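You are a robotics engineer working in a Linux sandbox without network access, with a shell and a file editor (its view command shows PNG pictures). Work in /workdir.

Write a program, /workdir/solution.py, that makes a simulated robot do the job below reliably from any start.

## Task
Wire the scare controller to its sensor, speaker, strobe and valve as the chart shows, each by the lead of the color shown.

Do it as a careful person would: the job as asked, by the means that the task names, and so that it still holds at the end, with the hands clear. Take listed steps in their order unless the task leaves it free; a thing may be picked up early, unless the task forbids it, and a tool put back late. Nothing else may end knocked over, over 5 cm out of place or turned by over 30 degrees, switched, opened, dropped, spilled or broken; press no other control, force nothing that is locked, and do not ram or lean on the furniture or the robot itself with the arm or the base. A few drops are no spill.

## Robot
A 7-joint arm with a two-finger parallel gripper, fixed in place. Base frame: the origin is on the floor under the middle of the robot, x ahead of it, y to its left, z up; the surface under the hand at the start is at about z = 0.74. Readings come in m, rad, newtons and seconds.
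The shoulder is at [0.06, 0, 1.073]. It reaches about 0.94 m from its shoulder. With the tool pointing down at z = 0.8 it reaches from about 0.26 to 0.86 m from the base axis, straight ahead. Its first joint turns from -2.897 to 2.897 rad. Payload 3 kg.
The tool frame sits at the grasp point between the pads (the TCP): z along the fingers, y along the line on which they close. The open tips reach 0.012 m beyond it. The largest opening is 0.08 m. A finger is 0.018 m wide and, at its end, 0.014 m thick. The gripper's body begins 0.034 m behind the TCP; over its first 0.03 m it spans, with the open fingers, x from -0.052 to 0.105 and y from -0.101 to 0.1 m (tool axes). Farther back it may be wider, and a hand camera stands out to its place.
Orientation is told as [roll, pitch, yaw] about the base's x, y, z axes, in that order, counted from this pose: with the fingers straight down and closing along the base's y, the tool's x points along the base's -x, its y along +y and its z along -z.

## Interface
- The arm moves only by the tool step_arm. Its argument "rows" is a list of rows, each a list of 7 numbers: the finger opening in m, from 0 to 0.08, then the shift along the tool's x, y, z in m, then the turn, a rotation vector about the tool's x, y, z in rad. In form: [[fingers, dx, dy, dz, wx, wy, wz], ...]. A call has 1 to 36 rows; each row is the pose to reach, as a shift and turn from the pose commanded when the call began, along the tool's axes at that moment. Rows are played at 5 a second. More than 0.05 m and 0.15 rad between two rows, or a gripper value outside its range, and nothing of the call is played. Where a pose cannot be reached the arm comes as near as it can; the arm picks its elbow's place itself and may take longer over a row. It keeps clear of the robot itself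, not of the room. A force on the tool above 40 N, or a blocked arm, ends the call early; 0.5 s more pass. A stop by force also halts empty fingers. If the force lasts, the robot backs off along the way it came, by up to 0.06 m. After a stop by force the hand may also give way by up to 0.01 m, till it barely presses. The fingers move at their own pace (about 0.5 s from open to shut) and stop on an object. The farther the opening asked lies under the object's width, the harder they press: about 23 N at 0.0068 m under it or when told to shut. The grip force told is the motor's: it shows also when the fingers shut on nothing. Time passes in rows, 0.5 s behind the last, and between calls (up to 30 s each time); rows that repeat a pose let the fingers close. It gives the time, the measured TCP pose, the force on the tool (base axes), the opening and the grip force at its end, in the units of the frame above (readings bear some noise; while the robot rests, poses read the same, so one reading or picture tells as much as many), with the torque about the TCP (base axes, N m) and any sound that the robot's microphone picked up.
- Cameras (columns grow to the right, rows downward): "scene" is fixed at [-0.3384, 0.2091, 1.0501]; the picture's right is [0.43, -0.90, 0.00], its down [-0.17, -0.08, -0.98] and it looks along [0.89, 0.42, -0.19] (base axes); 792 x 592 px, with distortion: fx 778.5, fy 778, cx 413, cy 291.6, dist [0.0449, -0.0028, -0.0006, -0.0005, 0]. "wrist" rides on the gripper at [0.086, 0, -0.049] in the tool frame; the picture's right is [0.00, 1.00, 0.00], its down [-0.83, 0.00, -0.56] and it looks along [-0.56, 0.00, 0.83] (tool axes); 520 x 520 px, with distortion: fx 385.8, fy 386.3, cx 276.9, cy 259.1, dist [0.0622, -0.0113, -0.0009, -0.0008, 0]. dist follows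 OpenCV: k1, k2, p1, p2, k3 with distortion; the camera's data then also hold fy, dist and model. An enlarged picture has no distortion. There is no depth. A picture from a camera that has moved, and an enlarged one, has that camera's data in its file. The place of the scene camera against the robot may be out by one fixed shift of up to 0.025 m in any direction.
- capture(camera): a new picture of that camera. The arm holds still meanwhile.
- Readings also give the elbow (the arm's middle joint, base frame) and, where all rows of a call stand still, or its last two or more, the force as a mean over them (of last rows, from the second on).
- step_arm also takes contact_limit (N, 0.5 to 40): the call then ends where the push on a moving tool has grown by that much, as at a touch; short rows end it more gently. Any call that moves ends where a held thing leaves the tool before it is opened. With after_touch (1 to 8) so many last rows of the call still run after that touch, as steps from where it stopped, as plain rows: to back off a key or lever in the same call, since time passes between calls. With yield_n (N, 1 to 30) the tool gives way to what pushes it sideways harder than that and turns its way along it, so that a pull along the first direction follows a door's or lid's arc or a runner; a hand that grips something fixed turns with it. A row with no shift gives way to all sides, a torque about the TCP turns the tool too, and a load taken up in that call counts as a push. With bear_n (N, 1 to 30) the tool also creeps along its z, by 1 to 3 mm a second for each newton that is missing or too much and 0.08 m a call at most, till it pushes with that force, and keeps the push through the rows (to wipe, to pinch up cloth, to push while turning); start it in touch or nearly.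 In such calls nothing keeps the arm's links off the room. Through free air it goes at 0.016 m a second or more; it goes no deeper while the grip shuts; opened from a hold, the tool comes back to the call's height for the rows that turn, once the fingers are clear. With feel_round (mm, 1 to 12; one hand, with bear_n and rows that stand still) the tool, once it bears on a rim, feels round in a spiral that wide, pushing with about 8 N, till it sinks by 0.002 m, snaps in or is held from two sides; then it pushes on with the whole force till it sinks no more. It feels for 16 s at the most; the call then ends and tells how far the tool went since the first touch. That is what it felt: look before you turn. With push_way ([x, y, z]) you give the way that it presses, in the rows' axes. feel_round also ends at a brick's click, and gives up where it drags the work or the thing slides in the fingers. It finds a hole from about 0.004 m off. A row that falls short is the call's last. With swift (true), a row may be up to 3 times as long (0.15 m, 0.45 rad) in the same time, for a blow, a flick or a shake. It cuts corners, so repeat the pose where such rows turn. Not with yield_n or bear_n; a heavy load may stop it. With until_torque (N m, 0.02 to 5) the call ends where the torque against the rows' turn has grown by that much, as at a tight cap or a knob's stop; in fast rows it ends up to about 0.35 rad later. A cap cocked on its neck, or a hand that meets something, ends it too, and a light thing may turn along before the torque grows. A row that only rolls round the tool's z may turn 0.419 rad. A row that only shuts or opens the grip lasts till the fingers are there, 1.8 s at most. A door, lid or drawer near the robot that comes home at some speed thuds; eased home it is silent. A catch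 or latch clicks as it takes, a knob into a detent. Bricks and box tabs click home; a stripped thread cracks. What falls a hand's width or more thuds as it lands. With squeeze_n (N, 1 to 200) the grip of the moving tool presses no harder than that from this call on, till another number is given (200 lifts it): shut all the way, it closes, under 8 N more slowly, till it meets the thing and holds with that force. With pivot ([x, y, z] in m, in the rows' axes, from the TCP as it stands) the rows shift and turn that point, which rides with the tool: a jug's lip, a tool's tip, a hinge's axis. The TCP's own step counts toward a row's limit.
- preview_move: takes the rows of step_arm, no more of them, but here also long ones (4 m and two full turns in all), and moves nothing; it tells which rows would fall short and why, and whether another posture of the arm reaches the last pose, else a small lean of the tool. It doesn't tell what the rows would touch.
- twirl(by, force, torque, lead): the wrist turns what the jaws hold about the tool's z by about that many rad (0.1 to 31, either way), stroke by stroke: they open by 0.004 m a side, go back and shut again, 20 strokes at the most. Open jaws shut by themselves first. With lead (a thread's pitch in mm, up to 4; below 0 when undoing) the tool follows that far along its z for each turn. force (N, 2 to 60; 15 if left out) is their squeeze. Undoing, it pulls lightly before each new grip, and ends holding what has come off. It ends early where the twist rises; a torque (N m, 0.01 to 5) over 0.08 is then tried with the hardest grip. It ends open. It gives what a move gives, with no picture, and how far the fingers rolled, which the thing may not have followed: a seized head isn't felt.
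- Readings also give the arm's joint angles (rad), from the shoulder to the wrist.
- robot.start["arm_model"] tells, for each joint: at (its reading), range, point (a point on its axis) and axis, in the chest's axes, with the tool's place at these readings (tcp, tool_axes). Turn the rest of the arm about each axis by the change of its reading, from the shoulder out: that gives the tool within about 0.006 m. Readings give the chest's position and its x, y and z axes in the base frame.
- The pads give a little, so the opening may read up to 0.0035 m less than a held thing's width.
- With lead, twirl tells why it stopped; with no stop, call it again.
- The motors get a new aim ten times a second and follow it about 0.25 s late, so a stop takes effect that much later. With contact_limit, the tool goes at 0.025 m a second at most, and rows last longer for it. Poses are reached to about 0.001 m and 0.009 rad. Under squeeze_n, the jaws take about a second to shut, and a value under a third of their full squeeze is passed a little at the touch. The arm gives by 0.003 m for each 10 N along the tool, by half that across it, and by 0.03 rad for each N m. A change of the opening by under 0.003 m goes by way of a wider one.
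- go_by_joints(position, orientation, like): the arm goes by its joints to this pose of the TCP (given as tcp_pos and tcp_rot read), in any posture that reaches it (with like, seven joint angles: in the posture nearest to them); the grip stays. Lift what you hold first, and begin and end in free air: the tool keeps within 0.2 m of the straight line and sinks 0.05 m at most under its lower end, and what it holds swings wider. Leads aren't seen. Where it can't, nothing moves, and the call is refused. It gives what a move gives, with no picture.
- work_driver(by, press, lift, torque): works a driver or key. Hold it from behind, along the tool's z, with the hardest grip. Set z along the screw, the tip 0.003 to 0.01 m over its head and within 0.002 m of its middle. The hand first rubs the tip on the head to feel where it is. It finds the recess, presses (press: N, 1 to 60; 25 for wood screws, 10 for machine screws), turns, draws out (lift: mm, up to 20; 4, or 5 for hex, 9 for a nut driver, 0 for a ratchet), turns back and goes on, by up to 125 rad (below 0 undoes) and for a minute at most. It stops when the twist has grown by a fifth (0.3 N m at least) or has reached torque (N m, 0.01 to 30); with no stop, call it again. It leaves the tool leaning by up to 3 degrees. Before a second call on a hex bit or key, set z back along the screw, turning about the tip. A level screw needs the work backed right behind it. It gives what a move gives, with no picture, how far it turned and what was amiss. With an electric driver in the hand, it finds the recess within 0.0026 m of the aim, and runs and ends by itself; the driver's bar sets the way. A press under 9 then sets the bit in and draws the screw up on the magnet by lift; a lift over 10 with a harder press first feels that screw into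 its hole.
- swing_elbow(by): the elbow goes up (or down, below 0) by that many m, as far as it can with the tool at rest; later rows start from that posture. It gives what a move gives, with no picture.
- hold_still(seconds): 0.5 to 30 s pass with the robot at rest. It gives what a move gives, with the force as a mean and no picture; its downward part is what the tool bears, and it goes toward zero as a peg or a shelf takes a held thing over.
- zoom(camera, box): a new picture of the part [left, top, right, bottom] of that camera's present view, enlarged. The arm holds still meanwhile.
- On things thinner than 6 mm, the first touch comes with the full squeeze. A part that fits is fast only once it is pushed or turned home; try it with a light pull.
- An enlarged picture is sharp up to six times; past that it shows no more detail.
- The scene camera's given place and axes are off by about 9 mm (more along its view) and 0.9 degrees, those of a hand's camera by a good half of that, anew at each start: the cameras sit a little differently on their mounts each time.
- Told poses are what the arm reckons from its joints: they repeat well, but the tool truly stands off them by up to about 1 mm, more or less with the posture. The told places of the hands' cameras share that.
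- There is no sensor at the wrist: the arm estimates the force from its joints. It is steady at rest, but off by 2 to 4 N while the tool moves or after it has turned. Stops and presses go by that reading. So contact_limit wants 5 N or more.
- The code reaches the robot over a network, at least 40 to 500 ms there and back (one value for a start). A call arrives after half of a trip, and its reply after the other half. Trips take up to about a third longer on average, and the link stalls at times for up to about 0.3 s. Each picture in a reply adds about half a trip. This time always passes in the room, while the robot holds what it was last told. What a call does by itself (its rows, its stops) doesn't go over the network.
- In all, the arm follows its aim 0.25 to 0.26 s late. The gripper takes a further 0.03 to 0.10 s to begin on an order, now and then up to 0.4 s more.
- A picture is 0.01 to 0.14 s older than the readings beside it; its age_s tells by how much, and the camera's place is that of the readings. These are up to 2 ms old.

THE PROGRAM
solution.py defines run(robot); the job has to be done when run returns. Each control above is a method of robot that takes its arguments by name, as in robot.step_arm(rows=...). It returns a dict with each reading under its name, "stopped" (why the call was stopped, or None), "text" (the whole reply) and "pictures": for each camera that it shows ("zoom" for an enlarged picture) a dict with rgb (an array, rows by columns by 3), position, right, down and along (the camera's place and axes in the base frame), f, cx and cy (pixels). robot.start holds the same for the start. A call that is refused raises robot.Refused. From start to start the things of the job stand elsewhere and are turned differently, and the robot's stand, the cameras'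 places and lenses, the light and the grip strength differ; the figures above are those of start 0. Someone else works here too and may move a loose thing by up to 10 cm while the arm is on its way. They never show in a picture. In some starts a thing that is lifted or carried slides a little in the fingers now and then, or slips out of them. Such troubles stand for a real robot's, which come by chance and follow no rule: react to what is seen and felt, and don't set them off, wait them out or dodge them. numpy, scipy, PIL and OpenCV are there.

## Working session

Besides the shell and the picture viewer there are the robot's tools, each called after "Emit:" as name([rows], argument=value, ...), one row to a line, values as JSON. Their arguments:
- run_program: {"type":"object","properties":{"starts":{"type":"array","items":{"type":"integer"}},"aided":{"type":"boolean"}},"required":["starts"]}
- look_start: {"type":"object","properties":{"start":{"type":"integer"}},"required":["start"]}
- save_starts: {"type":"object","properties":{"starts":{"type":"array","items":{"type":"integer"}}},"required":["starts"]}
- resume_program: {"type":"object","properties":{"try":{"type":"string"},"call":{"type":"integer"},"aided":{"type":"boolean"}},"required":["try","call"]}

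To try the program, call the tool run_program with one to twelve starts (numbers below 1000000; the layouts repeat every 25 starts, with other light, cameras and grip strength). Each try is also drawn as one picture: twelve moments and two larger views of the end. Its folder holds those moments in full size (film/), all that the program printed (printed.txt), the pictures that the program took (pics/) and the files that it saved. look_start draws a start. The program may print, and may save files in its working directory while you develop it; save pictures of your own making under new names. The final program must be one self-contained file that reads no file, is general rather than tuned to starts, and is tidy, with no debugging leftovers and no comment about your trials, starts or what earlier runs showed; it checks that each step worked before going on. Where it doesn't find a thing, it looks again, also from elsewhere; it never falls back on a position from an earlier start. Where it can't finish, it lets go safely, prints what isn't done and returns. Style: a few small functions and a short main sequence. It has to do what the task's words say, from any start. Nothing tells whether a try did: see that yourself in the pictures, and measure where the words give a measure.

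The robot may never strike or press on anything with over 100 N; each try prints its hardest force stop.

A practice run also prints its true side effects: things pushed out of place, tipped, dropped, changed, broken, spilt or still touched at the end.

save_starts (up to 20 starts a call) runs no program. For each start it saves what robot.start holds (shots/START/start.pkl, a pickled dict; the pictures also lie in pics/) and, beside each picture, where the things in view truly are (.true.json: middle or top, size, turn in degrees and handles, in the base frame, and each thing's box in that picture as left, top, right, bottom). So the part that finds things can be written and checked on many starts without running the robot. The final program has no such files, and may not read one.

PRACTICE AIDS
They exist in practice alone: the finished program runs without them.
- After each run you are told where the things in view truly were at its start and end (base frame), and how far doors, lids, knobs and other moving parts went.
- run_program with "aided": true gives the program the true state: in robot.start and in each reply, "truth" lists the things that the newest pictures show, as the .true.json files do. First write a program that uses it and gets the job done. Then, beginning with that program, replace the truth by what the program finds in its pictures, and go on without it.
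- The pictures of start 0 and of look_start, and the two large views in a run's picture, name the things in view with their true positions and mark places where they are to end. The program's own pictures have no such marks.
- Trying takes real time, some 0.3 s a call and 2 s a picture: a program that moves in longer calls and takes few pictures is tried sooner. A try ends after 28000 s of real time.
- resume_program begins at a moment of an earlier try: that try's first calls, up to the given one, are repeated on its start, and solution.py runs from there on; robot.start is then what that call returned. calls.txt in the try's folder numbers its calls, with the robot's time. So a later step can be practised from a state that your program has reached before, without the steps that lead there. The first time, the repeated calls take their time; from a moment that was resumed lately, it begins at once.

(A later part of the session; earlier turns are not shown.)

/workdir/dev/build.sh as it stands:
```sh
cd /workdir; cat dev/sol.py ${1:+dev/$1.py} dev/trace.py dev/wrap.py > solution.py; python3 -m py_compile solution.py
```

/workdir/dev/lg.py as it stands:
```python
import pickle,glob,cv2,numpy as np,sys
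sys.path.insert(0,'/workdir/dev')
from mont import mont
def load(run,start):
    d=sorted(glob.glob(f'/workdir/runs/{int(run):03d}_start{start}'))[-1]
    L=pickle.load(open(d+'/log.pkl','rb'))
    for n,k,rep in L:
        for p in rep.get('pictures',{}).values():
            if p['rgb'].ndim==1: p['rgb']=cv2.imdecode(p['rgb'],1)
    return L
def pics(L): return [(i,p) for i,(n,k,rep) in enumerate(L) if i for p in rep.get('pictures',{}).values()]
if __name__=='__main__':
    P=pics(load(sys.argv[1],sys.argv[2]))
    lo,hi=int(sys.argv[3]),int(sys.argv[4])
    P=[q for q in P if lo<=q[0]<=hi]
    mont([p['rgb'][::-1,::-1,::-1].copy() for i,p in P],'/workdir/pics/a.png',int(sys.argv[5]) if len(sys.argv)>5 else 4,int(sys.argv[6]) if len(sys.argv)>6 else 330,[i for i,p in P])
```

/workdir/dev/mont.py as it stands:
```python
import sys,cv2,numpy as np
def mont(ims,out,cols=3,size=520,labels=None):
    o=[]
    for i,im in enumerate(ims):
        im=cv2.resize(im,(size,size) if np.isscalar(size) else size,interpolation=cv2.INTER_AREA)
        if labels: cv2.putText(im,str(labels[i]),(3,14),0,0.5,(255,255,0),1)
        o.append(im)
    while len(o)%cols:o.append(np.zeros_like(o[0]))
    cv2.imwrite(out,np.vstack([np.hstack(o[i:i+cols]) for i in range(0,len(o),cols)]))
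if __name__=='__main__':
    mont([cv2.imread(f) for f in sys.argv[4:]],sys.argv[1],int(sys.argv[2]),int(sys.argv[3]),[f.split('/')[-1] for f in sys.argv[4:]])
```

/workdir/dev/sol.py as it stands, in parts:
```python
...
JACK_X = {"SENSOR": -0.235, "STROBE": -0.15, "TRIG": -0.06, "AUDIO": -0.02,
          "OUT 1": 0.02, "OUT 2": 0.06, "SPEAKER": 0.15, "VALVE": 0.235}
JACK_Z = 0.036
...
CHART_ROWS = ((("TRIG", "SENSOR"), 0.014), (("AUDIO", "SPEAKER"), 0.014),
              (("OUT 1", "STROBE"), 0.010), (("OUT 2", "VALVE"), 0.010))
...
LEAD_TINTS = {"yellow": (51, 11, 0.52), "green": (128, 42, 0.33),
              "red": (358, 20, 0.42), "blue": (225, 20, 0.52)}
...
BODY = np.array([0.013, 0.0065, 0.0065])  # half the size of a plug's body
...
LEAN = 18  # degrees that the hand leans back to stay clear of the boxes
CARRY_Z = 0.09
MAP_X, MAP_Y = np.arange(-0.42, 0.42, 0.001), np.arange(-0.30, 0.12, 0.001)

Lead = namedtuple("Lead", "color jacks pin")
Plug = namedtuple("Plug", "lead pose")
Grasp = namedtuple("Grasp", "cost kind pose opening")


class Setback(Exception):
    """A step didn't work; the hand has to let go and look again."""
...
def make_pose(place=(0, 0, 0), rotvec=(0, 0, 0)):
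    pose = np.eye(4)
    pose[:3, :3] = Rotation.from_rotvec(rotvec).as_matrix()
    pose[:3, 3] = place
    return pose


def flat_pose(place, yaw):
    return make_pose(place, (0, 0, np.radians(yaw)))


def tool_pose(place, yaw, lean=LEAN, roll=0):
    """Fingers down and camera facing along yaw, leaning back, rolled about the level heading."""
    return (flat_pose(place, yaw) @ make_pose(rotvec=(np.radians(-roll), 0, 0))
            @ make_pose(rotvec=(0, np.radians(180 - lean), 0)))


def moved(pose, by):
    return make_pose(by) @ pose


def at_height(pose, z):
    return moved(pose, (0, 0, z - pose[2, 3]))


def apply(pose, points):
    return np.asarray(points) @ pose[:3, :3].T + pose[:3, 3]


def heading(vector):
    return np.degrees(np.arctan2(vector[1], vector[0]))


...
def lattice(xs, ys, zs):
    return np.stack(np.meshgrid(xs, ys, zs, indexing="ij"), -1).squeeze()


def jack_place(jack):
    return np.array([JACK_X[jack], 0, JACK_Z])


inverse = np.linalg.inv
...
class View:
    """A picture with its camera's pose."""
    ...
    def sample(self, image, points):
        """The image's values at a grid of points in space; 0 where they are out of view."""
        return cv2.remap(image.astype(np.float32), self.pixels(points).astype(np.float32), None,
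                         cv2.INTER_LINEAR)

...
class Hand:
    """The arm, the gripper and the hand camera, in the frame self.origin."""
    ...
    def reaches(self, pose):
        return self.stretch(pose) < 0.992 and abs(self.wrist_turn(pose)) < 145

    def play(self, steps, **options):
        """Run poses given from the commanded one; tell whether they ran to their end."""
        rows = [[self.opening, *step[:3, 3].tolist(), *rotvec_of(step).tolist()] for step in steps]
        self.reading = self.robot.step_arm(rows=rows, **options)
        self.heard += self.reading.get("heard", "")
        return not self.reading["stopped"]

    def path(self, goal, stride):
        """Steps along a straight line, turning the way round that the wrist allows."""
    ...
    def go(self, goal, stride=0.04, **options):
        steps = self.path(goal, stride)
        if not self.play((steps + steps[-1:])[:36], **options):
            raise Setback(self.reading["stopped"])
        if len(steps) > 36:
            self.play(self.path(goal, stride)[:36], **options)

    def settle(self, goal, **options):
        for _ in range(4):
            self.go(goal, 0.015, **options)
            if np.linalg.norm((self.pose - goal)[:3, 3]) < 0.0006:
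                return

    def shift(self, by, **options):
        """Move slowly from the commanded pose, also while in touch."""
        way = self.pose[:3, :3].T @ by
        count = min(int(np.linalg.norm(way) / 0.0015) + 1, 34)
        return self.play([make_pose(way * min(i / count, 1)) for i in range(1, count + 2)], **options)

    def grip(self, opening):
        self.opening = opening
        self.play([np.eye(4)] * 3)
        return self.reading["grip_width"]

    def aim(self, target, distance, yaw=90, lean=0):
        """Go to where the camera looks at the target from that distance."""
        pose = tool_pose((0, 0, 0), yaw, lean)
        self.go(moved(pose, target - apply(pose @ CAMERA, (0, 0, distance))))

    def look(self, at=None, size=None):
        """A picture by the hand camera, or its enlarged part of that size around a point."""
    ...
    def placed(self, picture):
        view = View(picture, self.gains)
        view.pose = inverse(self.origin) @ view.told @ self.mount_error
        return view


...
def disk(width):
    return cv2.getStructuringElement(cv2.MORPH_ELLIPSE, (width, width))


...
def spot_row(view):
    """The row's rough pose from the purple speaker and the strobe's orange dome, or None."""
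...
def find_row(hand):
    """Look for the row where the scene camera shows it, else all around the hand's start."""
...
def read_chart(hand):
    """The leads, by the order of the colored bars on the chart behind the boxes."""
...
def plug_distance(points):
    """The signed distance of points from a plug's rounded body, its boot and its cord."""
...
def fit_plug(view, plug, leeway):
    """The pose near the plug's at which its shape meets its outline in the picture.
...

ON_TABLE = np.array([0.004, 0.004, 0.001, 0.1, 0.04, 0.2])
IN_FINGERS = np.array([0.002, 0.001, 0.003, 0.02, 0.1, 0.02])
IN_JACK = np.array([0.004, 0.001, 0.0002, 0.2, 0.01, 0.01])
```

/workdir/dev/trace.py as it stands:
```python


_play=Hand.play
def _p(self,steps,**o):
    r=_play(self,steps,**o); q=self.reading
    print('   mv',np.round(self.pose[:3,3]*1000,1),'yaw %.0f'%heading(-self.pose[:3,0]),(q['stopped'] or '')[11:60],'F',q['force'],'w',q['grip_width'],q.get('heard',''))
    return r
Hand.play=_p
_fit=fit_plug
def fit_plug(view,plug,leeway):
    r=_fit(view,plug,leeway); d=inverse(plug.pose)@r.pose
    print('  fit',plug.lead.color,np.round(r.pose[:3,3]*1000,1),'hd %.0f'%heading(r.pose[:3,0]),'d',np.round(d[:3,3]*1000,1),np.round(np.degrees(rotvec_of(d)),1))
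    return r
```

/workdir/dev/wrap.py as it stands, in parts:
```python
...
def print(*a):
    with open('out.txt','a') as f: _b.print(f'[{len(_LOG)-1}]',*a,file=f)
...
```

View /workdir/start0/pics/000_scene.png

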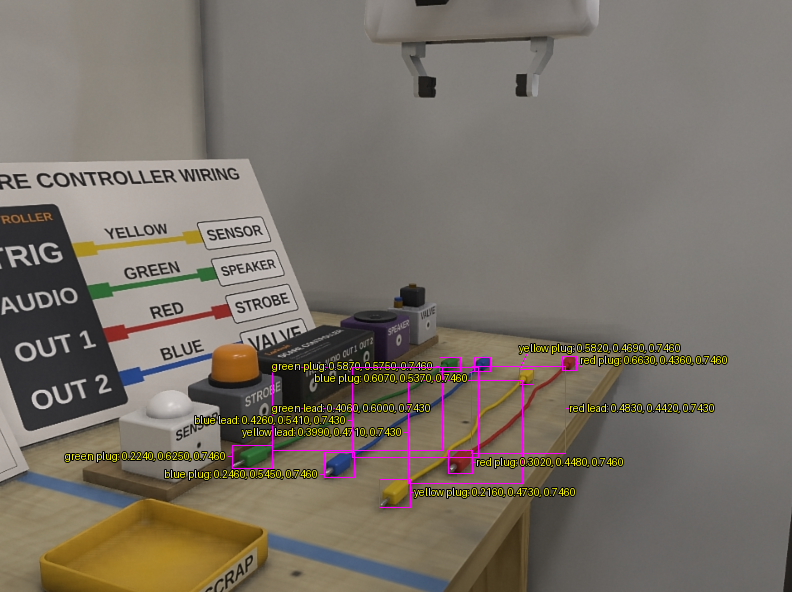

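```bash
cd /workdir && python3 -c "
import sys; sys.path.insert(0,'dev')
import lg
from mont import mont
L=lg.load(10,5)
P=[q for q in lg.pics(L) if q[0] in (24,25,26,35,65,71)]
mont([p['rgb'][::-1,::-1,::-1].copy() for i,p in P],'/workdir/pics/a.png',3,420,[i for i,p in P])
"; cat dev/show.py | head -40; ls shots/3 shots/3/pics
```

```text
import pickle,sys,glob
from mont import *
d=sorted(glob.glob('runs/%s*'%sys.argv[1]))[-1]
L=pickle.load(open(d+'/log.pkl','rb'))
idx=eval(sys.argv[2]) if len(sys.argv)>2 else range(len(L))
mont([L[i]['pic']['rgb'][...,::-1].copy() for i in idx],'pics/a.png',int(sys.argv[3]) if len(sys.argv)>3 else 4,int(sys.argv[4]) if len(sys.argv)>4 else 380,[f"{i} {L[i]['name']}" for i in idx])
shots/3:
pics
start.pkl

shots/3/pics:
000_scene.json
000_scene.png
000_scene.true.json
000_wrist.json
000_wrist.png
000_wrist.true.json
```

View /workdir/pics/a.png

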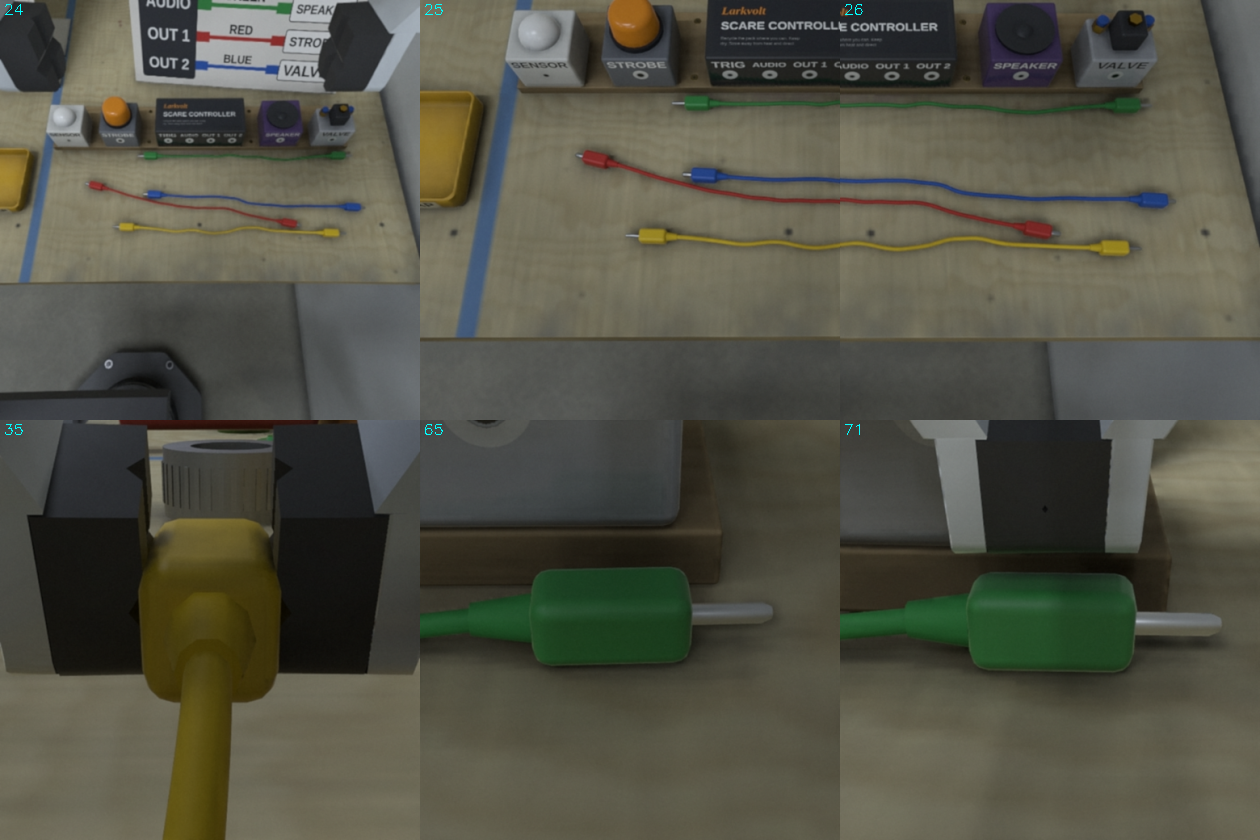

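```bash
cd /workdir && python3 - <<'E'
import json,glob,pickle,numpy as np
from collections import defaultdict
D=defaultdict(list)
for s in range(25):
    T=[]
    for f in glob.glob(f'shots/{s}/pics/*.true.json'):
        j=json.load(open(f)); T+= j if isinstance(j,list) else j.get('things',j)
    if s==0: print(T[0]); print(sorted({t['name'] for t in T}))
    st=pickle.load(open(f'shots/{s}/start.pkl','rb'))
    P=sorted({(t['name'][0],)+tuple(np.round(t['centre'][:2],3)) for t in T if 'plug' in t['name']})
    print(s,np.round(st['tcp_pos'],3),np.round(st['chest position'],3),len(P))
E
python3 -c "
import sys; sys.path.insert(0,'dev')
import lg
from mont import mont
L=lg.load(10,5)
P=[q for q in lg.pics(L) if q[0] in (6,10,12,20)]
L=lg.load(9,5)
P+=[q for q in lg.pics(L) if q[0] in (10,12,14,16)]
mont([p['rgb'][::-1,::-1,::-1].copy() for i,p in P],'/workdir/pics/a.png',4,380,[i for i,p in P])
"
```

```text
{'name': 'yellow lead', 'centre': [0.399, 0.471, 0.743], 'corners': [[0.239, 0.473, 0.746], [0.239, 0.473, 0.746], [0.559, 0.47, 0.746], [0.559, 0.47, 0.746]], 'top_z': 0.746, 'box': [289, -6, 308, 295]}
['blue lead', 'blue plug', 'green lead', 'green plug', 'red lead', 'red plug', 'yellow lead', 'yellow plug']
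0 [0.324 0.452 1.087] [-0.     0.     1.073] 8
1 [-0.005  0.46   1.103] [-0.    -0.     1.073] 8
2 [0.092 0.366 1.033] [ 0.    -0.     1.073] 8
3 [0.398 0.388 1.01 ] [-0.    -0.     1.073] 8
4 [-0.064  0.392  1.036] [0.    0.    1.073] 8
5 [0.01  0.409 1.042] [-0.     0.     1.073] 8
6 [0.443 0.328 1.09 ] [0.    0.    1.073] 8
7 [0.411 0.258 1.022] [-0.     0.     1.073] 8
8 [0.071 0.373 1.03 ] [0.    0.    1.073] 8
9 [0.463 0.275 1.078] [-0.     0.     1.073] 8
10 [-0.171  0.483  1.011] [-0.    -0.     1.073] 8
11 [-0.106  0.439  1.113] [-0.    -0.     1.073] 8
12 [0.418 0.27  1.018] [-0.     0.     1.073] 8
13 [0.085 0.426 1.076] [0.    0.    1.073] 8
14 [0.441 0.325 1.079] [-0.    -0.     1.073] 8
15 [0.149 0.512 1.07 ] [-0.     0.     1.073] 8
16 [0.322 0.457 1.095] [-0.     0.     1.073] 8
17 [0.129 0.439 1.059] [0.    0.    1.073] 8
18 [0.393 0.119 1.096] [0.    0.    1.073] 8
19 [0.107 0.488 1.09 ] [-0.     0.     1.073] 8
20 [0.061 0.423 1.038] [0.    0.    1.073] 8
21 [-0.146  0.463  1.08 ] [-0.     0.     1.073] 8
22 [0.046 0.501 1.03 ] [-0.     0.     1.073] 8
23 [0.365 0.148 1.022] [0.    0.    1.073] 8
24 [0.394 0.398 1.03 ] [-0.    -0.     1.073] 8
```

View /workdir/pics/a.png

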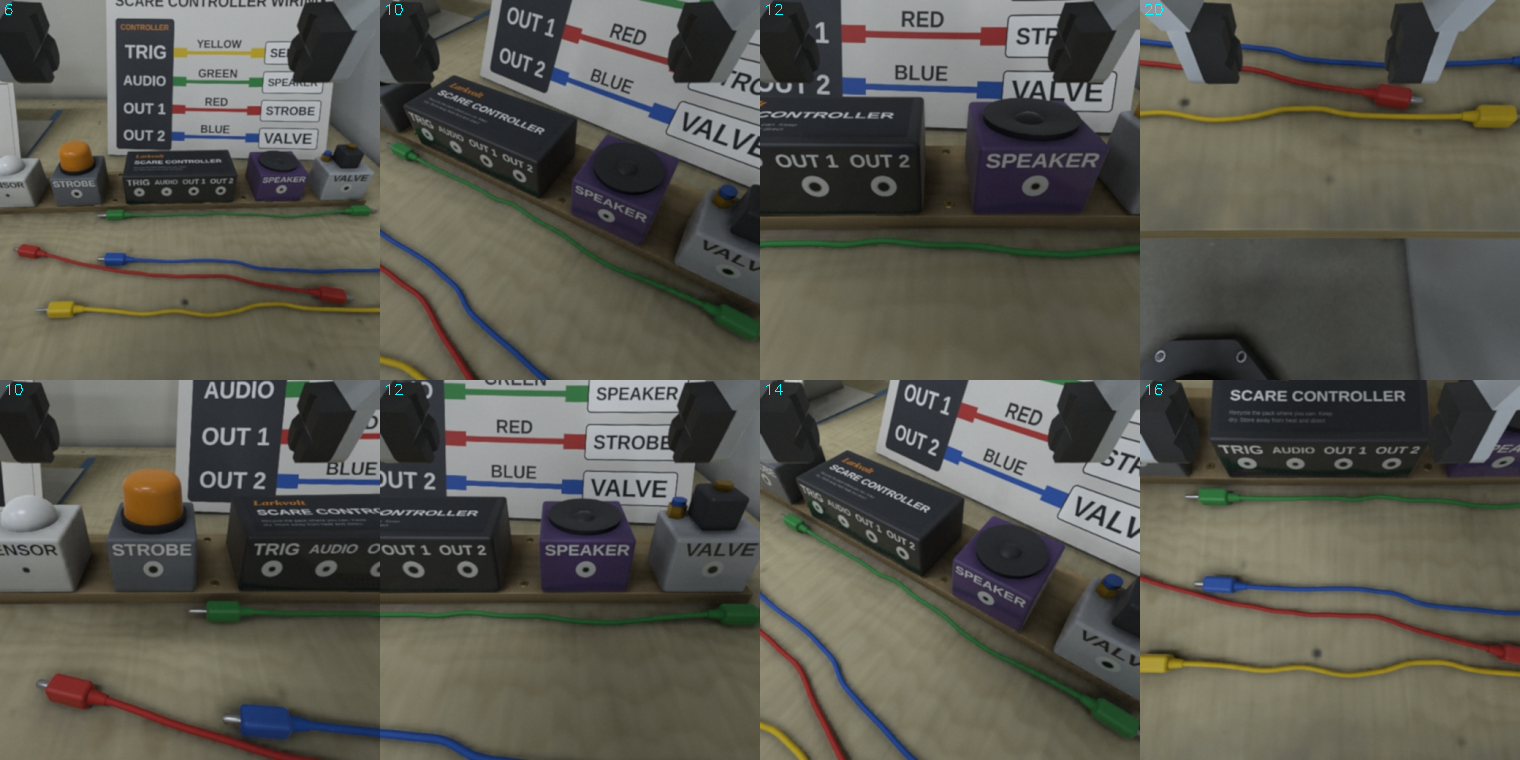

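```bash
cd /workdir && ls runs/010_start5 && head -c 600 runs/010_start5/printed.txt; cp dev/sol.py dev/sol_v0.py && python3 - <<'E'
s=open('dev/sol.py').read()
s=s.replace('''CARRY_Z = 0.09
MAP_X, MAP_Y = np.arange(-0.42, 0.42, 0.001), np.arange(-0.30, 0.12, 0.001)

Lead = namedtuple("Lead", "color jacks pin")
Plug = namedtuple("Plug", "lead pose")
Grasp = namedtuple("Grasp", "cost kind pose opening")
''','''CARRY_Z, HOVER_Z = 0.08, 0.11
MAP_X, MAP_Y = np.arange(-0.42, 0.40, 0.001), np.arange(-0.30, 0.04, 0.001)
# What the hand keeps clear of, as blocks on the table: least x and y, greatest x, y and z.
SOLIDS = ((-0.28, -0.002, 0.28, 0.1, 0.012),  # plank
          (-0.267, 0, 0.267, 0.1, 0.063),  # boxes
          (-0.255, 0.01, -0.215, 0.1, 0.082),  # the sensor's dome
          (-0.168, 0.011, -0.132, 0.1, 0.095),  # the strobe's dome
          (0.218, 0.011, 0.252, 0.1, 0.095),  # the valve's coil
          (-0.44, -0.135, -0.32, -0.005, 0.024),  # tray
          (0.38, -1, 1, 1, 1))  # wall
# How far a plug may be from where it is expected: three shifts and three turns, in its own axes.
ON_TABLE = np.array([0.004, 0.004, 0.001, 0.1, 0.04, 0.2])
IN_FINGERS = np.array([0.002, 0.001, 0.003, 0.02, 0.1, 0.02])

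Lead = namedtuple("Lead", "color jacks pin")
Plug = namedtuple("Plug", "lead pose")
Scene = namedtuple("Scene", "loose plugged masks clutter")
Grasp = namedtuple("Grasp", "cost hold pose plug")
# The ways to hold a lead: the opening, and the least and greatest width that the fingers then read.
Hold = namedtuple("Hold", "name opening least most")
SIDES, REVERSED = Hold("sides", 0.026, 0.011, 0.0137), Hold("sides, reversed", 0.026, 0.011, 0.0137)
ENDS, CORD = Hold("ends", 0.04, 0.019, 0.03), Hold("cord", 0.02, 0.0008, 0.005)
''')
s=s[:s.index('\nON_TABLE = np.array([0.004, 0.004, 0.001, 0.1, 0.04, 0.2])\nIN_FINGERS = np.array([0.002, 0.001, 0.003, 0.02, 0.1, 0.02])\nIN_JACK')]
s+='''
def plug_template(yaw):
    """Weights on the map that favor a plug's shape and an empty rim around it."""
    span = np.arange(-30, 31) * 0.001
    local = apply(flat_pose((0, 0, 0), -yaw), lattice(span, span, 0))
    gap = np.where(local[..., 0] > -0.03, plug_distance(local), 1)
    inside, rim = gap < 0, (gap > 0.001) & (gap < 0.006)
    return inside / inside.sum() - rim / rim.sum()


def find_plugs(lead, masks):
    """The lead's plugs on the map; where another lead lies, a plug may be hidden."""
    picture = 0.6 * masks[lead.color] + 0.4 * np.minimum(sum(masks.values()), 1)
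    yaws = range(0, 360, 10)
    scores = np.array([cv2.filter2D(picture, -1, plug_template(yaw)) for yaw in yaws])
    for _ in range(2):
        turn, x, y = np.unravel_index(scores.argmax(), scores.shape)
        if scores[turn, x, y] > 0.55:
            yield Plug(lead, flat_pose((MAP_X[x], MAP_Y[y], BODY[2]), yaws[turn]))
        scores[:, max(x - 12, 0):x + 13, max(y - 12, 0):y + 13] = 0


def read_scene(views, leads):
    """The loose plugs, how far the others stand out of their jacks, and maps of the leads."""
    table = lattice(MAP_X, MAP_Y, BODY[2])
    masks = {color: np.max([view.sample(view.mask(tint), table) for view in views], axis=0)
             for color, tint in LEAD_TINTS.items()}
    bulk = {color: mask + 2 * cv2.morphologyEx(mask, cv2.MORPH_OPEN, disk(9))
            for color, mask in masks.items()}
    scene = Scene([], {}, masks, {color: sum(bulk.values()) - bulk[color] for color in bulk})
    eye = views[0].pose[:3, 3]
    for plug in (plug for lead in leads for plug in find_plugs(lead, masks)):
        x, y, _ = eye + (plug.pose[:3, 3] - eye) * (eye[2] - JACK_Z) / (eye[2] - BODY[2])
        jack = min(plug.lead.jacks, key=lambda jack: abs(JACK_X[jack] - x))
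        if abs(JACK_X[jack] - x) < 0.008 and y > -0.028 and plug.pose[1, 0] > 0.8:
            scene.plugged[jack] = -y - BODY[0]
        else:
            scene.loose.append(plug)
    return scene


def ends_of(scene, lead):
    """The places of the lead's ends that are in sight."""
    return ([plug.pose[:3, 3] for plug in scene.loose if plug.lead == lead]
            + [jack_place(jack) for jack in lead.jacks if jack in scene.plugged])


def survey(hand, leads):
    """Look over the table, from other places too while a plug is missing."""
    hand.opening = 0.08
    for x, yaw, lean in ((-0.01, 90, -15), (-0.08, 90, -8), (0.06, 90, 0)):
        hand.aim((x, -0.13, 0), 0.58, yaw, lean)
        scene = read_scene([hand.look((side, -0.13, 0), 0.42) for side in (-0.18, 0.18)], leads)
        if all(len(ends_of(scene, lead)) == 2 for lead in leads):
            break
    return scene


# ---------------------------------------------------------------- planning

def hand_points(opening):
    """Points on the fingers, the gripper's body, the camera and the wrist, in the tool's frame."""
    sides = np.array([-1, 1])
    parts = (lattice((-0.009, 0.009), np.linspace(-1, 1, 7) * (opening / 2 + 0.014), (0.012, 0)),
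             lattice((-0.009, 0.009), sides * (opening / 2 + 0.024), -0.022),
             lattice((-0.02, 0, 0.02), np.linspace(-0.101, 0.101, 17), -0.034),
             lattice((-0.032, 0.032), np.linspace(-0.101, 0.101, 17), -0.05),
             lattice((-0.052, 0.07, 0.105), np.linspace(-0.021, 0.021, 4), -0.038),
             lattice(sides * 0.06, sides * 0.06, -0.2))
    return np.concatenate([part.reshape(-1, 3) for part in parts])


def has_room(hand, scene, pose, opening, margin):
    """Whether the arm reaches the pose with the hand clear of all solids and plugged-in plugs."""
    blocks = np.array([*SOLIDS, *((JACK_X[jack] - 0.007, -0.04, JACK_X[jack] + 0.007, 0, 0.043)
                                  for jack in scene.plugged)])
    points = apply(pose, hand_points(opening))[:, None]
    gaps = np.maximum((blocks[:, :2] - points[..., :2]).max(-1), (points - blocks[:, 2:]).max(-1))
    return gaps.min() > margin and hand.reaches(pose)


def clutter(scene, lead, pose, length, width):
    """How much of the other leads lies in a rectangle around the pose."""
    points = apply(pose, lattice(np.linspace(-0.5, 0.5, 11) * length, np.linspace(-0.5, 0.5, 21) * width, 0))
    cells = ((points[..., 1::-1] - (MAP_Y[0], MAP_X[0])) * 1000).astype(np.float32)
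    return cv2.remap(scene.clutter[lead.color], cells, None, cv2.INTER_LINEAR).mean()


def side_pose(pose, turn=0):
    """The tool's pose for holding the sides of a plug that lies on the table."""
    return tool_pose((*apply(pose, (-0.005, 0, 0))[:2], 0.0152), heading(pose[:3, 0]) + turn)


def plug_grasps(plug):
    """Ways to take a plug: by its sides, or by its ends with the fingers over pin and boot."""
    for turn in (0, -12, 12):
        yield Grasp(abs(turn) / 40, SIDES, side_pose(plug.pose, turn), plug)
        yield Grasp(1 + abs(turn) / 40, REVERSED, side_pose(plug.pose @ flat_pose((0, 0, 0), 180), turn), plug)
    for side, turn, lean, back in product((-90, 90), (0, -8, 8, -16, 16, -28, 28), (LEAN, 25), (0.005, 0.008)):
        yaw = heading(plug.pose[:3, 0]) + side + turn
        place = apply(flat_pose((*plug.pose[:2, 3], 0.023), yaw), (-back, 0, 0))
        yield Grasp(1.1 + abs(turn) / 60 + (lean - LEAN) / 30 + (back - 0.005) * 80, ENDS,
                    tool_pose(place, yaw, lean), plug)


def cord_points(scene, lead):
    x, y = np.nonzero(scene.masks[lead.color] > 0.5)
    return np.c_[MAP_X[x], MAP_Y[y]]


def cord_grasps(scene, plug):
    """Ways to take a straight piece of the plug's cord, to draw the plug out by it."""
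    points = cord_points(scene, plug.lead)
    for point in points[::40]:
        near = points[np.linalg.norm(points - point, axis=1) < 0.014]
        _, spread, axes = np.linalg.svd(near - near.mean(0), full_matrices=False)
        distance = np.linalg.norm(point - plug.pose[:2, 3])
        if len(near) > 60 and spread[1] < 0.22 * spread[0] and -0.235 < point[1] < -0.07 and distance < 0.24:
            for turn in (0, 180):
                pose = tool_pose((*near.mean(0), 0.013), heading(axes[0]) + turn, lean=3)
                yield Grasp(2 + 4 * distance, CORD, pose, plug)


def rated(hand, scene, grasps, margin):
    """The grasps that have room, dearer for other leads under the fingers or on the plug."""
    for grasp in grasps:
        if has_room(hand, scene, grasp.pose, grasp.hold.opening, margin):
            lead, pose = grasp.plug
            extra = 4 * clutter(scene, lead, grasp.pose, 0.024, grasp.hold.opening + 0.03)
            extra += 12 * clutter(scene, lead, grasp.pose if grasp.hold == CORD else pose, 0.026, 0.008)
            yield grasp._replace(cost=grasp.cost + extra)


def hidden_plugs(scene, leads):
    """For each lead with a plug out of sight, the cord's last visible point in its stead."""
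    for lead in leads:
        ends, points = ends_of(scene, lead), cord_points(scene, lead)
        if len(ends) == 1:
            distances = np.linalg.norm(points - ends[0][:2], axis=1)
            yield Plug(lead, make_pose((*points[np.argmax(distances * (distances < 0.38))], 0)))


def other_end(scene, plug):
    return max(ends_of(scene, plug.lead), key=lambda end: np.linalg.norm(end - plug.pose[:3, 3]))


def jack_for(scene, plug):
    """The left end of a lead goes to its left jack."""
    free = sorted((jack for jack in plug.lead.jacks if jack not in scene.plugged), key=JACK_X.get)
    return free[0 if plug.pose[0, 3] < other_end(scene, plug)[0] else -1]


def home_pose(hand, jack, held=None):
    """The tool's pose with the held plug home, rolled about the pin as far as the arm needs."""
    if held is None:
        held = inverse(side_pose(np.eye(4))) @ make_pose((0, 0, BODY[2]))
    for roll in np.radians(range(0, 31, 3)):
        pose = flat_pose(jack_place(jack), 90) @ make_pose((-BODY[0], 0, 0), (-roll, 0, 0)) @ inverse(held)
        if hand.reaches(pose):
            break
    return pose


def urgency(hand, scene, plug, grasps):
    """How much a plug's turn is brought forward."""
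    begun = any(jack in scene.plugged for jack in plug.lead.jacks)
    if all(grasp.hold != SIDES for grasp in grasps):
        return 8 + 5 * begun - 5 * plug.pose[1, 3]
    needs_room = any(abs(home_pose(hand, jack)[2, 1]) > 0.15 for jack in plug.lead.jacks)
    stretch = np.linalg.norm(jack_place(jack_for(scene, plug)) - other_end(scene, plug))
    return 5 * begun + 3 * needs_room + 3 * stretch


def choose_grasp(hand, scene, leads, failures):
    """The next grasp: plugs without room are moved first, and a begun lead is finished."""
    options = []
    for plug in scene.loose:
        grasps = list(rated(hand, scene, [*plug_grasps(plug), *cord_grasps(scene, plug)], 0.002))
        bonus = urgency(hand, scene, plug, grasps)
        options += [grasp._replace(cost=grasp.cost - bonus) for grasp in grasps]
    for plug in hidden_plugs(scene, leads):
        options += rated(hand, scene, cord_grasps(scene, plug), 0.002)
    if not options:
        raise Setback("no loose plug can be taken")
    return min(options, key=lambda grasp: grasp.cost + failures[grasp.plug.lead, grasp.hold] ** 2 / 2)


def free_spot(hand, scene, grasp):
    """The tool's pose for laying a held plug where its sides can be taken."""
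    plug, anchor = grasp.plug, other_end(scene, grasp.plug)
    lying = flat_pose(plug.pose[:3, 3], heading(plug.pose[:3, 0]))
    span = min(np.linalg.norm(lying[:3, 3] - anchor), 0.27 if anchor[2] == JACK_Z else 0.36)

    def cost(spot):
        away = spot[:3, 3] - anchor
        return (10 * clutter(scene, plug.lead, spot, 0.06, 0.07) + 8 * abs(np.linalg.norm(away) - span)
                + 2 * np.linalg.norm((spot - lying)[:3, 3]) + 3 * abs(spot[1, 3] + 0.18)
                - 2 * spot[:3, 0] @ away / np.linalg.norm(away) - 0.5 * spot[1, 0])

    spots = [flat_pose((x, y, lying[2, 3]), yaw) for x, y, yaw in product(
        np.arange(-0.27, 0.28, 0.02), np.arange(-0.21, -0.12, 0.014), range(0, 181, 20))]
    for spot in sorted(spots, key=cost):
        pose = spot @ inverse(lying) @ grasp.pose
        if has_room(hand, scene, pose, grasp.hold.opening, 0.008) and all(
                has_room(hand, scene, side_pose(spot, turn), SIDES.opening, 0.012) for turn in (-15, 15)):
            return pose
    raise Setback(f"there is no free spot for the {plug.lead.color} plug")


def drawn_spot(hand, scene, grasp):
    """The tool's pose for laying a held cord so that its plug is drawn toward the open table."""
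    start, plug, anchor = grasp.pose[:3, 3], grasp.plug.pose[:3, 3], other_end(scene, grasp.plug)
    tether = max(np.linalg.norm(start - anchor), 0.12) if anchor[2] == JACK_Z else 1

    def cost(pose):
        drawn = np.linalg.norm(pose[:3, 3] - plug) - np.linalg.norm(start - plug)
        return 3 * abs(drawn - 0.07) + np.linalg.norm((pose[:2, 3] - (0, -0.2)) * (0.3, 1))

    spots = [moved(grasp.pose, (x, y - start[1], 0)) for x, y in product(
        np.arange(-0.14, 0.15, 0.02), np.arange(-0.22, -0.09, 0.02))]
    for pose in sorted(spots, key=cost):
        if np.linalg.norm(pose[:3, 3] - anchor) < tether and has_room(hand, scene, pose, CORD.opening, 0.008):
            return pose
    raise Setback(f"the {grasp.plug.lead.color} cord can't be drawn anywhere")


# ---------------------------------------------------------------- handling

def touch_down(hand, pose):
    """Go down on the pose till the fingers or their load touch, and ease off."""
    hand.go(moved(pose, (0, 0, 0.03)), 0.02)
    hand.settle(moved(pose, (0, 0, 0.018)), contact_limit=12)
    hand.shift((0, 0, -0.025), contact_limit=7)
    hand.shift((0, 0, 0.001))


def release(hand):
    """Open the fingers a little and lift them clear."""
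    hand.grip(min(max(hand.opening, hand.reading["grip_width"] + 0.01), 0.08))
    hand.shift((0, 0, 0.012))
    hand.play(hand.path(at_height(hand.pose, max(hand.pose[2, 3], HOVER_Z)), 0.02))


def pick(hand, scene, grasp):
    """Look closely and take hold; give the grasp as it was made."""
    hand.opening = grasp.hold.opening
    hand.go(at_height(grasp.pose, HOVER_Z))
    if grasp.hold != CORD:
        plug = fit_plug(hand.look(grasp.plug.pose[:3, 3], 0.07), grasp.plug, ON_TABLE)
        alike = [other for other in plug_grasps(plug)
                 if other.hold == grasp.hold and other.pose[:3, 1] @ grasp.pose[:3, 1] > 0]
        grasp = min(rated(hand, scene, alike, 0), key=lambda other: other.cost, default=None)
        if grasp is None:
            raise Setback(f"the hand has no room at the {plug.lead.color} plug")
    touch_down(hand, grasp.pose)
    if hand.grip(0) > grasp.hold.most:  # another cord is caught: pass over it
        hand.grip(grasp.hold.opening)
        hand.shift((0, 0, 0.0035))
        hand.grip(0)
    check_hold(hand, grasp)
    return grasp._replace(pose=hand.pose)


def check_hold(hand, grasp):
    if not grasp.hold.least < hand.reading["grip_width"] < grasp.hold.most:
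        raise Setback(f"the {grasp.plug.lead.color} plug isn't held by its {grasp.hold.name}")


def move_aside(hand, scene, grasp):
    """Bring a plug that can't be plugged in from where it lies to a better place."""
    spot = (drawn_spot if grasp.hold == CORD else free_spot)(hand, scene, grasp)
    hand.go(at_height(hand.pose, 0.05), 0.01)
    hand.go(at_height(spot, 0.05), 0.015)
    check_hold(hand, grasp)
    touch_down(hand, spot)
    release(hand)


def push_home(hand, travel):
    """Push toward the jack; tell whether the plug snapped in."""
    hand.heard = hand.heard.replace("snap", "")
    hand.shift((0, travel, 0), contact_limit=16)
    return "snap" in hand.heard


def plug_in(hand, scene, grasp):
    """Carry the held plug round the front of the other leads and push it into its jack."""
    (lead, lying), jack = grasp.plug, jack_for(scene, grasp.plug)
    held = inverse(hand.pose) @ flat_pose((*lying[:2, 3], max(lying[2, 3], BODY[2])), heading(-hand.pose[:3, 0]))
    held[1, 3] = 0
    before = moved(home_pose(hand, jack, held), (0, -lead.pin - 0.015, 0))
    hand.go(at_height(moved(hand.pose, -0.015 * lying[:3, 0]), CARRY_Z), 0.015)
    hand.go(at_height(moved(before, (0, -0.15, 0)), CARRY_Z), 0.02)
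    hand.go(at_height(before, CARRY_Z - 0.01), 0.02)
    hand.go(before, 0.01)
    for x, z in ((0, 0), (0, 2), (0, -2), (2, 0), (-2, 0), (2, 3), (-2, 3), (2, -3), (-2, -3)):
        check_hold(hand, grasp)
        view = hand.look(apply(hand.pose, held[:3, 3]), 0.045)
        held = inverse(hand.pose) @ fit_plug(view, Plug(lead, hand.pose @ held), IN_FINGERS).pose
        home = moved(home_pose(hand, jack, held), (x / 1000, 0, z / 1000))
        if not has_room(hand, scene, moved(home, (0, -0.003, 0)), 2 * BODY[1], -0.002):
            raise Setback(f"the {lead.color} plug has slid too far in the fingers")
        hand.settle(moved(home, (0, -lead.pin - 0.005, 0)), contact_limit=12)
        if push_home(hand, lead.pin + 0.012):
            return release(hand)
        if (home - hand.pose)[1, 3] < lead.pin / 2:  # the pin is in: hold farther back and push on
            hand.grip(0.02)
            hand.shift((0, -0.004, 0))
            hand.grip(0)
            if push_home(hand, lead.pin):
                return release(hand)
        hand.shift((0, (home - hand.pose)[1, 3] - lead.pin - 0.006, 0))
    raise Setback(f"the {lead.color} plug doesn't go into {jack}")


def press_again(hand, jack, gap):
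    """Take a plug that stands in its jack and push it home."""
    pose = moved(home_pose(hand, jack), (0, -gap, 0))
    hand.opening = 0.022
    hand.go(at_height(pose, HOVER_Z))
    hand.settle(pose, contact_limit=10)
    hand.grip(0)
    push_home(hand, gap + 0.006)
    release(hand)


def let_go(hand):
    """After a setback: lay down what is held, away from the boxes, and lift the hand."""
    if hand.opening == 0 and hand.reading["grip_width"] > CORD.least and hand.pose[2, 3] > 0.035:
        hand.shift((0, min(-0.14 - hand.pose[1, 3], 0), 0), contact_limit=20)
        hand.shift((0, 0, 0.01 - hand.pose[2, 3]), contact_limit=7)
        hand.shift((0, 0, 0.001))
    release(hand)


# ---------------------------------------------------------------- the job

def wire(hand, leads):
    """Look and do one step, over and over; give the jacks that are left without their plug."""
    failures, doubtful = Counter(), set()
    for _ in range(45):
        grasp = None
        try:
            scene = survey(hand, leads)
            if "pop" in hand.heard:
                doubtful, hand.heard = set(scene.plugged), ""
            slack = [jack for jack, gap in scene.plugged.items() if jack in doubtful or gap > 0.004]
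            if slack:
                press_again(hand, slack[0], max(scene.plugged[slack[0]], 0))
                doubtful.discard(slack[0])
            elif len(scene.plugged) == len(JACK_X):
                return []
            else:
                grasp = choose_grasp(hand, scene, leads, failures)
                (plug_in if grasp.hold == SIDES else move_aside)(hand, scene, pick(hand, scene, grasp))
        except Setback as setback:
            print("Setback:", setback)
            if grasp:
                failures[grasp.plug.lead, grasp.hold] += 1
            let_go(hand)
    return [jack for jack in JACK_X if jack not in survey(hand, leads).plugged]


def run(robot):
    hand = Hand(robot)
    try:
        hand.origin = find_row(hand)
        calibrate(hand)
        missing = wire(hand, read_chart(hand))
        print("Not plugged in: " + ", ".join(missing) if missing else "All four leads are plugged in.")
    except (Setback, robot.Refused) as trouble:
        let_go(hand)
        print("The wiring isn't done:", trouble)
'''
open('dev/sol.py','w').write(s)
E
cat >> dev/trace.py <<'E'
_cg=choose_grasp
def choose_grasp(hand,scene,leads,failures):
    g=_cg(hand,scene,leads,failures)
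    print('CHOOSE',g.plug.lead.color,g.hold.name,np.round(g.pose[:3,3]*1000),'yaw %.0f'%heading(-g.pose[:3,0]),'cost %.2f'%g.cost, jack_for(scene,g.plug) if g.hold==SIDES else '')
    return g
_rs=read_scene
def read_scene(views,leads):
    s=_rs(views,leads)
    print('SCENE t=%.0f'%[r for n,k,r in _LOG if 't' in r][-1]['t'],' '.join('%s(%.0f,%.0f,%.0f)'%(p.lead.color[0],p.pose[0,3]*1000,p.pose[1,3]*1000,heading(p.pose[:3,0])) for p in s.loose),{k:round(float(v)*1000,1) for k,v in s.plugged.items()})
    return s
_cal=calibrate
def calibrate(hand):
    _cal(hand); print('CAL',np.round(hand.origin[:3,3],4),round(heading(hand.origin[:3,0]),2),np.round(hand.gains,2))
    _pk.dump((hand.origin,hand.mount_error,hand.gains),open('cal.pkl','wb'))
E
cat > dev/t1.py <<'E'
import sys,time; sys.path.insert(0,'/workdir/dev')
import lg
from sol import *
import sol
from mont import mont
leads=[Lead(c,*r) for c,r in zip(['yellow','green','red','blue'],CHART_ROWS)]
ims=[]
for s in range(1,13):
    L=lg.load(9,s)
    class R: start=L[0][2]
    h=Hand(R)
    row=spot_row(View(L[4][2]['pictures']['wrist']))
    o=row[:3,3].copy(); o[0]=round((o[0]-.215)/.05)*.05+.215; o[1]=round((o[1]-.59)/.05)*.05+.59
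    h.origin=make_pose(o)
    t=time.time()
    sc=read_scene([h.placed(L[i][2]['pictures']['zoom']) for i in (19,20)],leads)
    t1=time.time()
    print(s,o,' '.join('%s(%.0f,%.0f,%.0f)'%(p.lead.color[0],p.pose[0,3]*1000,p.pose[1,3]*1000,heading(p.pose[:3,0])) for p in sc.loose))
    out=[]
    for p in sc.loose:
        g=min(rated(h,sc,[*plug_grasps(p),*cord_grasps(sc,p)],0.002),key=lambda g:g.cost,default=None)
        out.append('none' if g is None else '%s %.1f'%(g.hold.name,g.cost))
    print('    ',out,[round(float(np.degrees(np.arcsin(home_pose(h,j)[2,1])))) for j in ('SPEAKER','VALVE')],round(t1-t,1),round(time.time()-t1,1))
    im=sum(sc.masks[c][...,None]*np.array(k) for c,k in zip(['yellow','green','red','blue'],[(0,255,255),(0,255,0),(0,0,255),(255,80,0)]))
    ims.append(np.ascontiguousarray(np.clip(im,0,255).astype(np.uint8).transpose(1,0,2)[::-1]))
mont(ims,'/workdir/pics/a.png',3,(547,227),list(range(1,13)))
E
python3 dev/t1.py
```

```text
calls.txt
film
film.png
log.pkl
out.txt
pics
printed.txt
solution.py
1 [0.315 0.59  0.74 ] y(-310,-185,-170) y(52,-152,10) g(-49,-11,180) g(314,-10,0) r(281,-127,10) r(-73,-202,-170) b(147,-114,-10) b(-211,-62,170)
     ['sides 0.0', 'sides 0.3', 'ends 1.1', 'none', 'sides 0.0', 'sides 0.0', 'sides 0.0', 'ends 1.1'] [0, 0] 2.1 0.4
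2 [0.365 0.64  0.74 ] y(-279,-197,-170) y(84,-183,-10) g(-181,-70,170) g(159,-186,-40) r(262,-131,0) r(-101,-154,180) b(89,-18,10) b(-273,-61,-170)
     ['sides 0.0', 'sides 0.0', 'ends 1.1', 'sides 0.0', 'sides 0.0', 'sides 0.4', 'ends 1.2', 'ends 1.1'] [0, 0] 2.1 0.3
3 [0.365 0.59  0.74 ] y(-132,-156,-170) y(222,-110,10) g(248,-28,0) g(-106,-25,-170) r(-166,-213,-170) r(190,-180,0) b(123,-10,10) b(-233,-20,180)
     ['sides 0.0', 'sides 0.0', 'ends 1.1', 'ends 1.2', 'sides 0.0', 'sides 0.0', 'ends 1.8', 'ends 1.3'] [0, 0] 2.1 0.3
4 [0.265 0.69  0.74 ] y(-159,-147,180) y(202,-158,0) g(-148,-35,180) g(214,-17,0) r(-35,-142,170) r(318,-187,0) b(-233,-82,180) b(129,-104,0)
     ['sides 0.0', 'sides 0.3', 'ends 1.1', 'ends 1.5', 'sides 0.3', 'sides 0.0', 'ends 1.1', 'sides 0.0'] [0, 0] 2.1 0.3
5 [0.215 0.64  0.74 ] y(230,-171,0) y(-134,-161,180) g(-98,-15,180) g(265,-17,0) r(158,-153,-10) r(-198,-80,170) b(276,-123,0) b(-87,-98,180)
     ['sides 0.0', 'sides 0.0', 'ends 1.1', 'ends 1.5', 'sides 0.3', 'ends 1.1', 'sides 0.0', 'ends 1.7'] [0, 0] 2.2 0.4
6 [0.315 0.64  0.74 ] y(86,-21,10) y(-273,-35,180) g(-89,-106,-170) g(267,-73,0) r(-91,-222,-170) r(264,-175,10) b(138,-122,0) b(-221,-92,180)
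     ['ends 1.2', 'ends 1.1', 'sides 0.4', 'ends 1.1', 'sides 0.0', 'sides 0.0', 'sides 0.0', 'ends 1.1'] [0, 0] 2.2 0.4
7 [0.265 0.69  0.74 ] y(-113,-142,180) y(250,-151,0) g(-120,-101,180) g(237,-116,-20) r(131,-201,0) r(-230,-207,180) b(-188,-60,-170) b(152,-140,-10)
     ['sides 0.0', 'sides 0.6', 'ends 1.1', 'sides 0.0', 'sides 0.0', 'sides 0.0', 'ends 1.1', 'sides 0.3'] [0, 0] 2.1 0.4
8 [0.265 0.59  0.74 ] y(128,-167,0) y(-230,-195,-170) g(199,-71,0) g(-161,-48,180) r(-47,-217,-170) r(312,-210,0) b(283,-128,0) b(-76,-145,180)
     ['sides 0.2', 'sides 0.0', 'ends 1.1', 'ends 1.1', 'sides 0.0', 'sides 0.0', 'sides 0.0', 'sides 0.0'] [0, 0] 2.3 0.5
9 [0.215 0.69  0.74 ] y(215,-120,0) y(-135,-161,180) g(139,-36,0) g(-220,-51,180) r(109,-143,10) r(-250,-155,-170) b(229,-161,-10) b(-120,-86,170)
     ['sides 0.0', 'sides 0.3', 'ends 1.1', 'ends 1.1', 'sides 0.4', 'sides 0.0', 'sides 0.0', 'ends 1.1'] [0, 0] 2.4 0.4
10 [0.265 0.69  0.74 ] y(-295,-167,180) y(67,-192,-10) g(-177,-34,160) g(186,-79,0) r(195,-175,0) r(-171,-192,180) b(-248,-92,-170) b(109,-8,10)
     ['sides 0.0', 'sides 0.4', 'ends 1.2', 'ends 1.1', 'sides 0.0', 'sides 0.3', 'ends 1.1', 'ends 1.5'] [0, 0] 2.4 0.3
11 [0.365 0.69  0.74 ] y(-128,-166,-170) y(238,-117,10) g(85,-26,10) g(-261,-97,-170) r(-167,-201,-170) r(198,-151,10) b(51,-115,-10) b(38,-114,180)
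     ['sides 0.1', 'sides 0.0', 'ends 1.1', 'ends 1.1', 'sides 0.0', 'sides 0.2', 'sides 0.1', 'sides 0.0'] [0, -15] 2.3 0.3
12 [0.215 0.59  0.74 ] y(108,-159,0) y(-252,-181,180) g(277,-105,0) g(-83,-75,180) r(-183,-195,180) r(178,-213,0) b(-159,-122,180) b(202,-111,0)
     ['sides 0.0', 'sides 0.0', 'sides 0.0', 'ends 1.1', 'sides 0.4', 'sides 0.0', 'sides 0.0', 'sides 0.2'] [0, 0] 2.4 0.5
```

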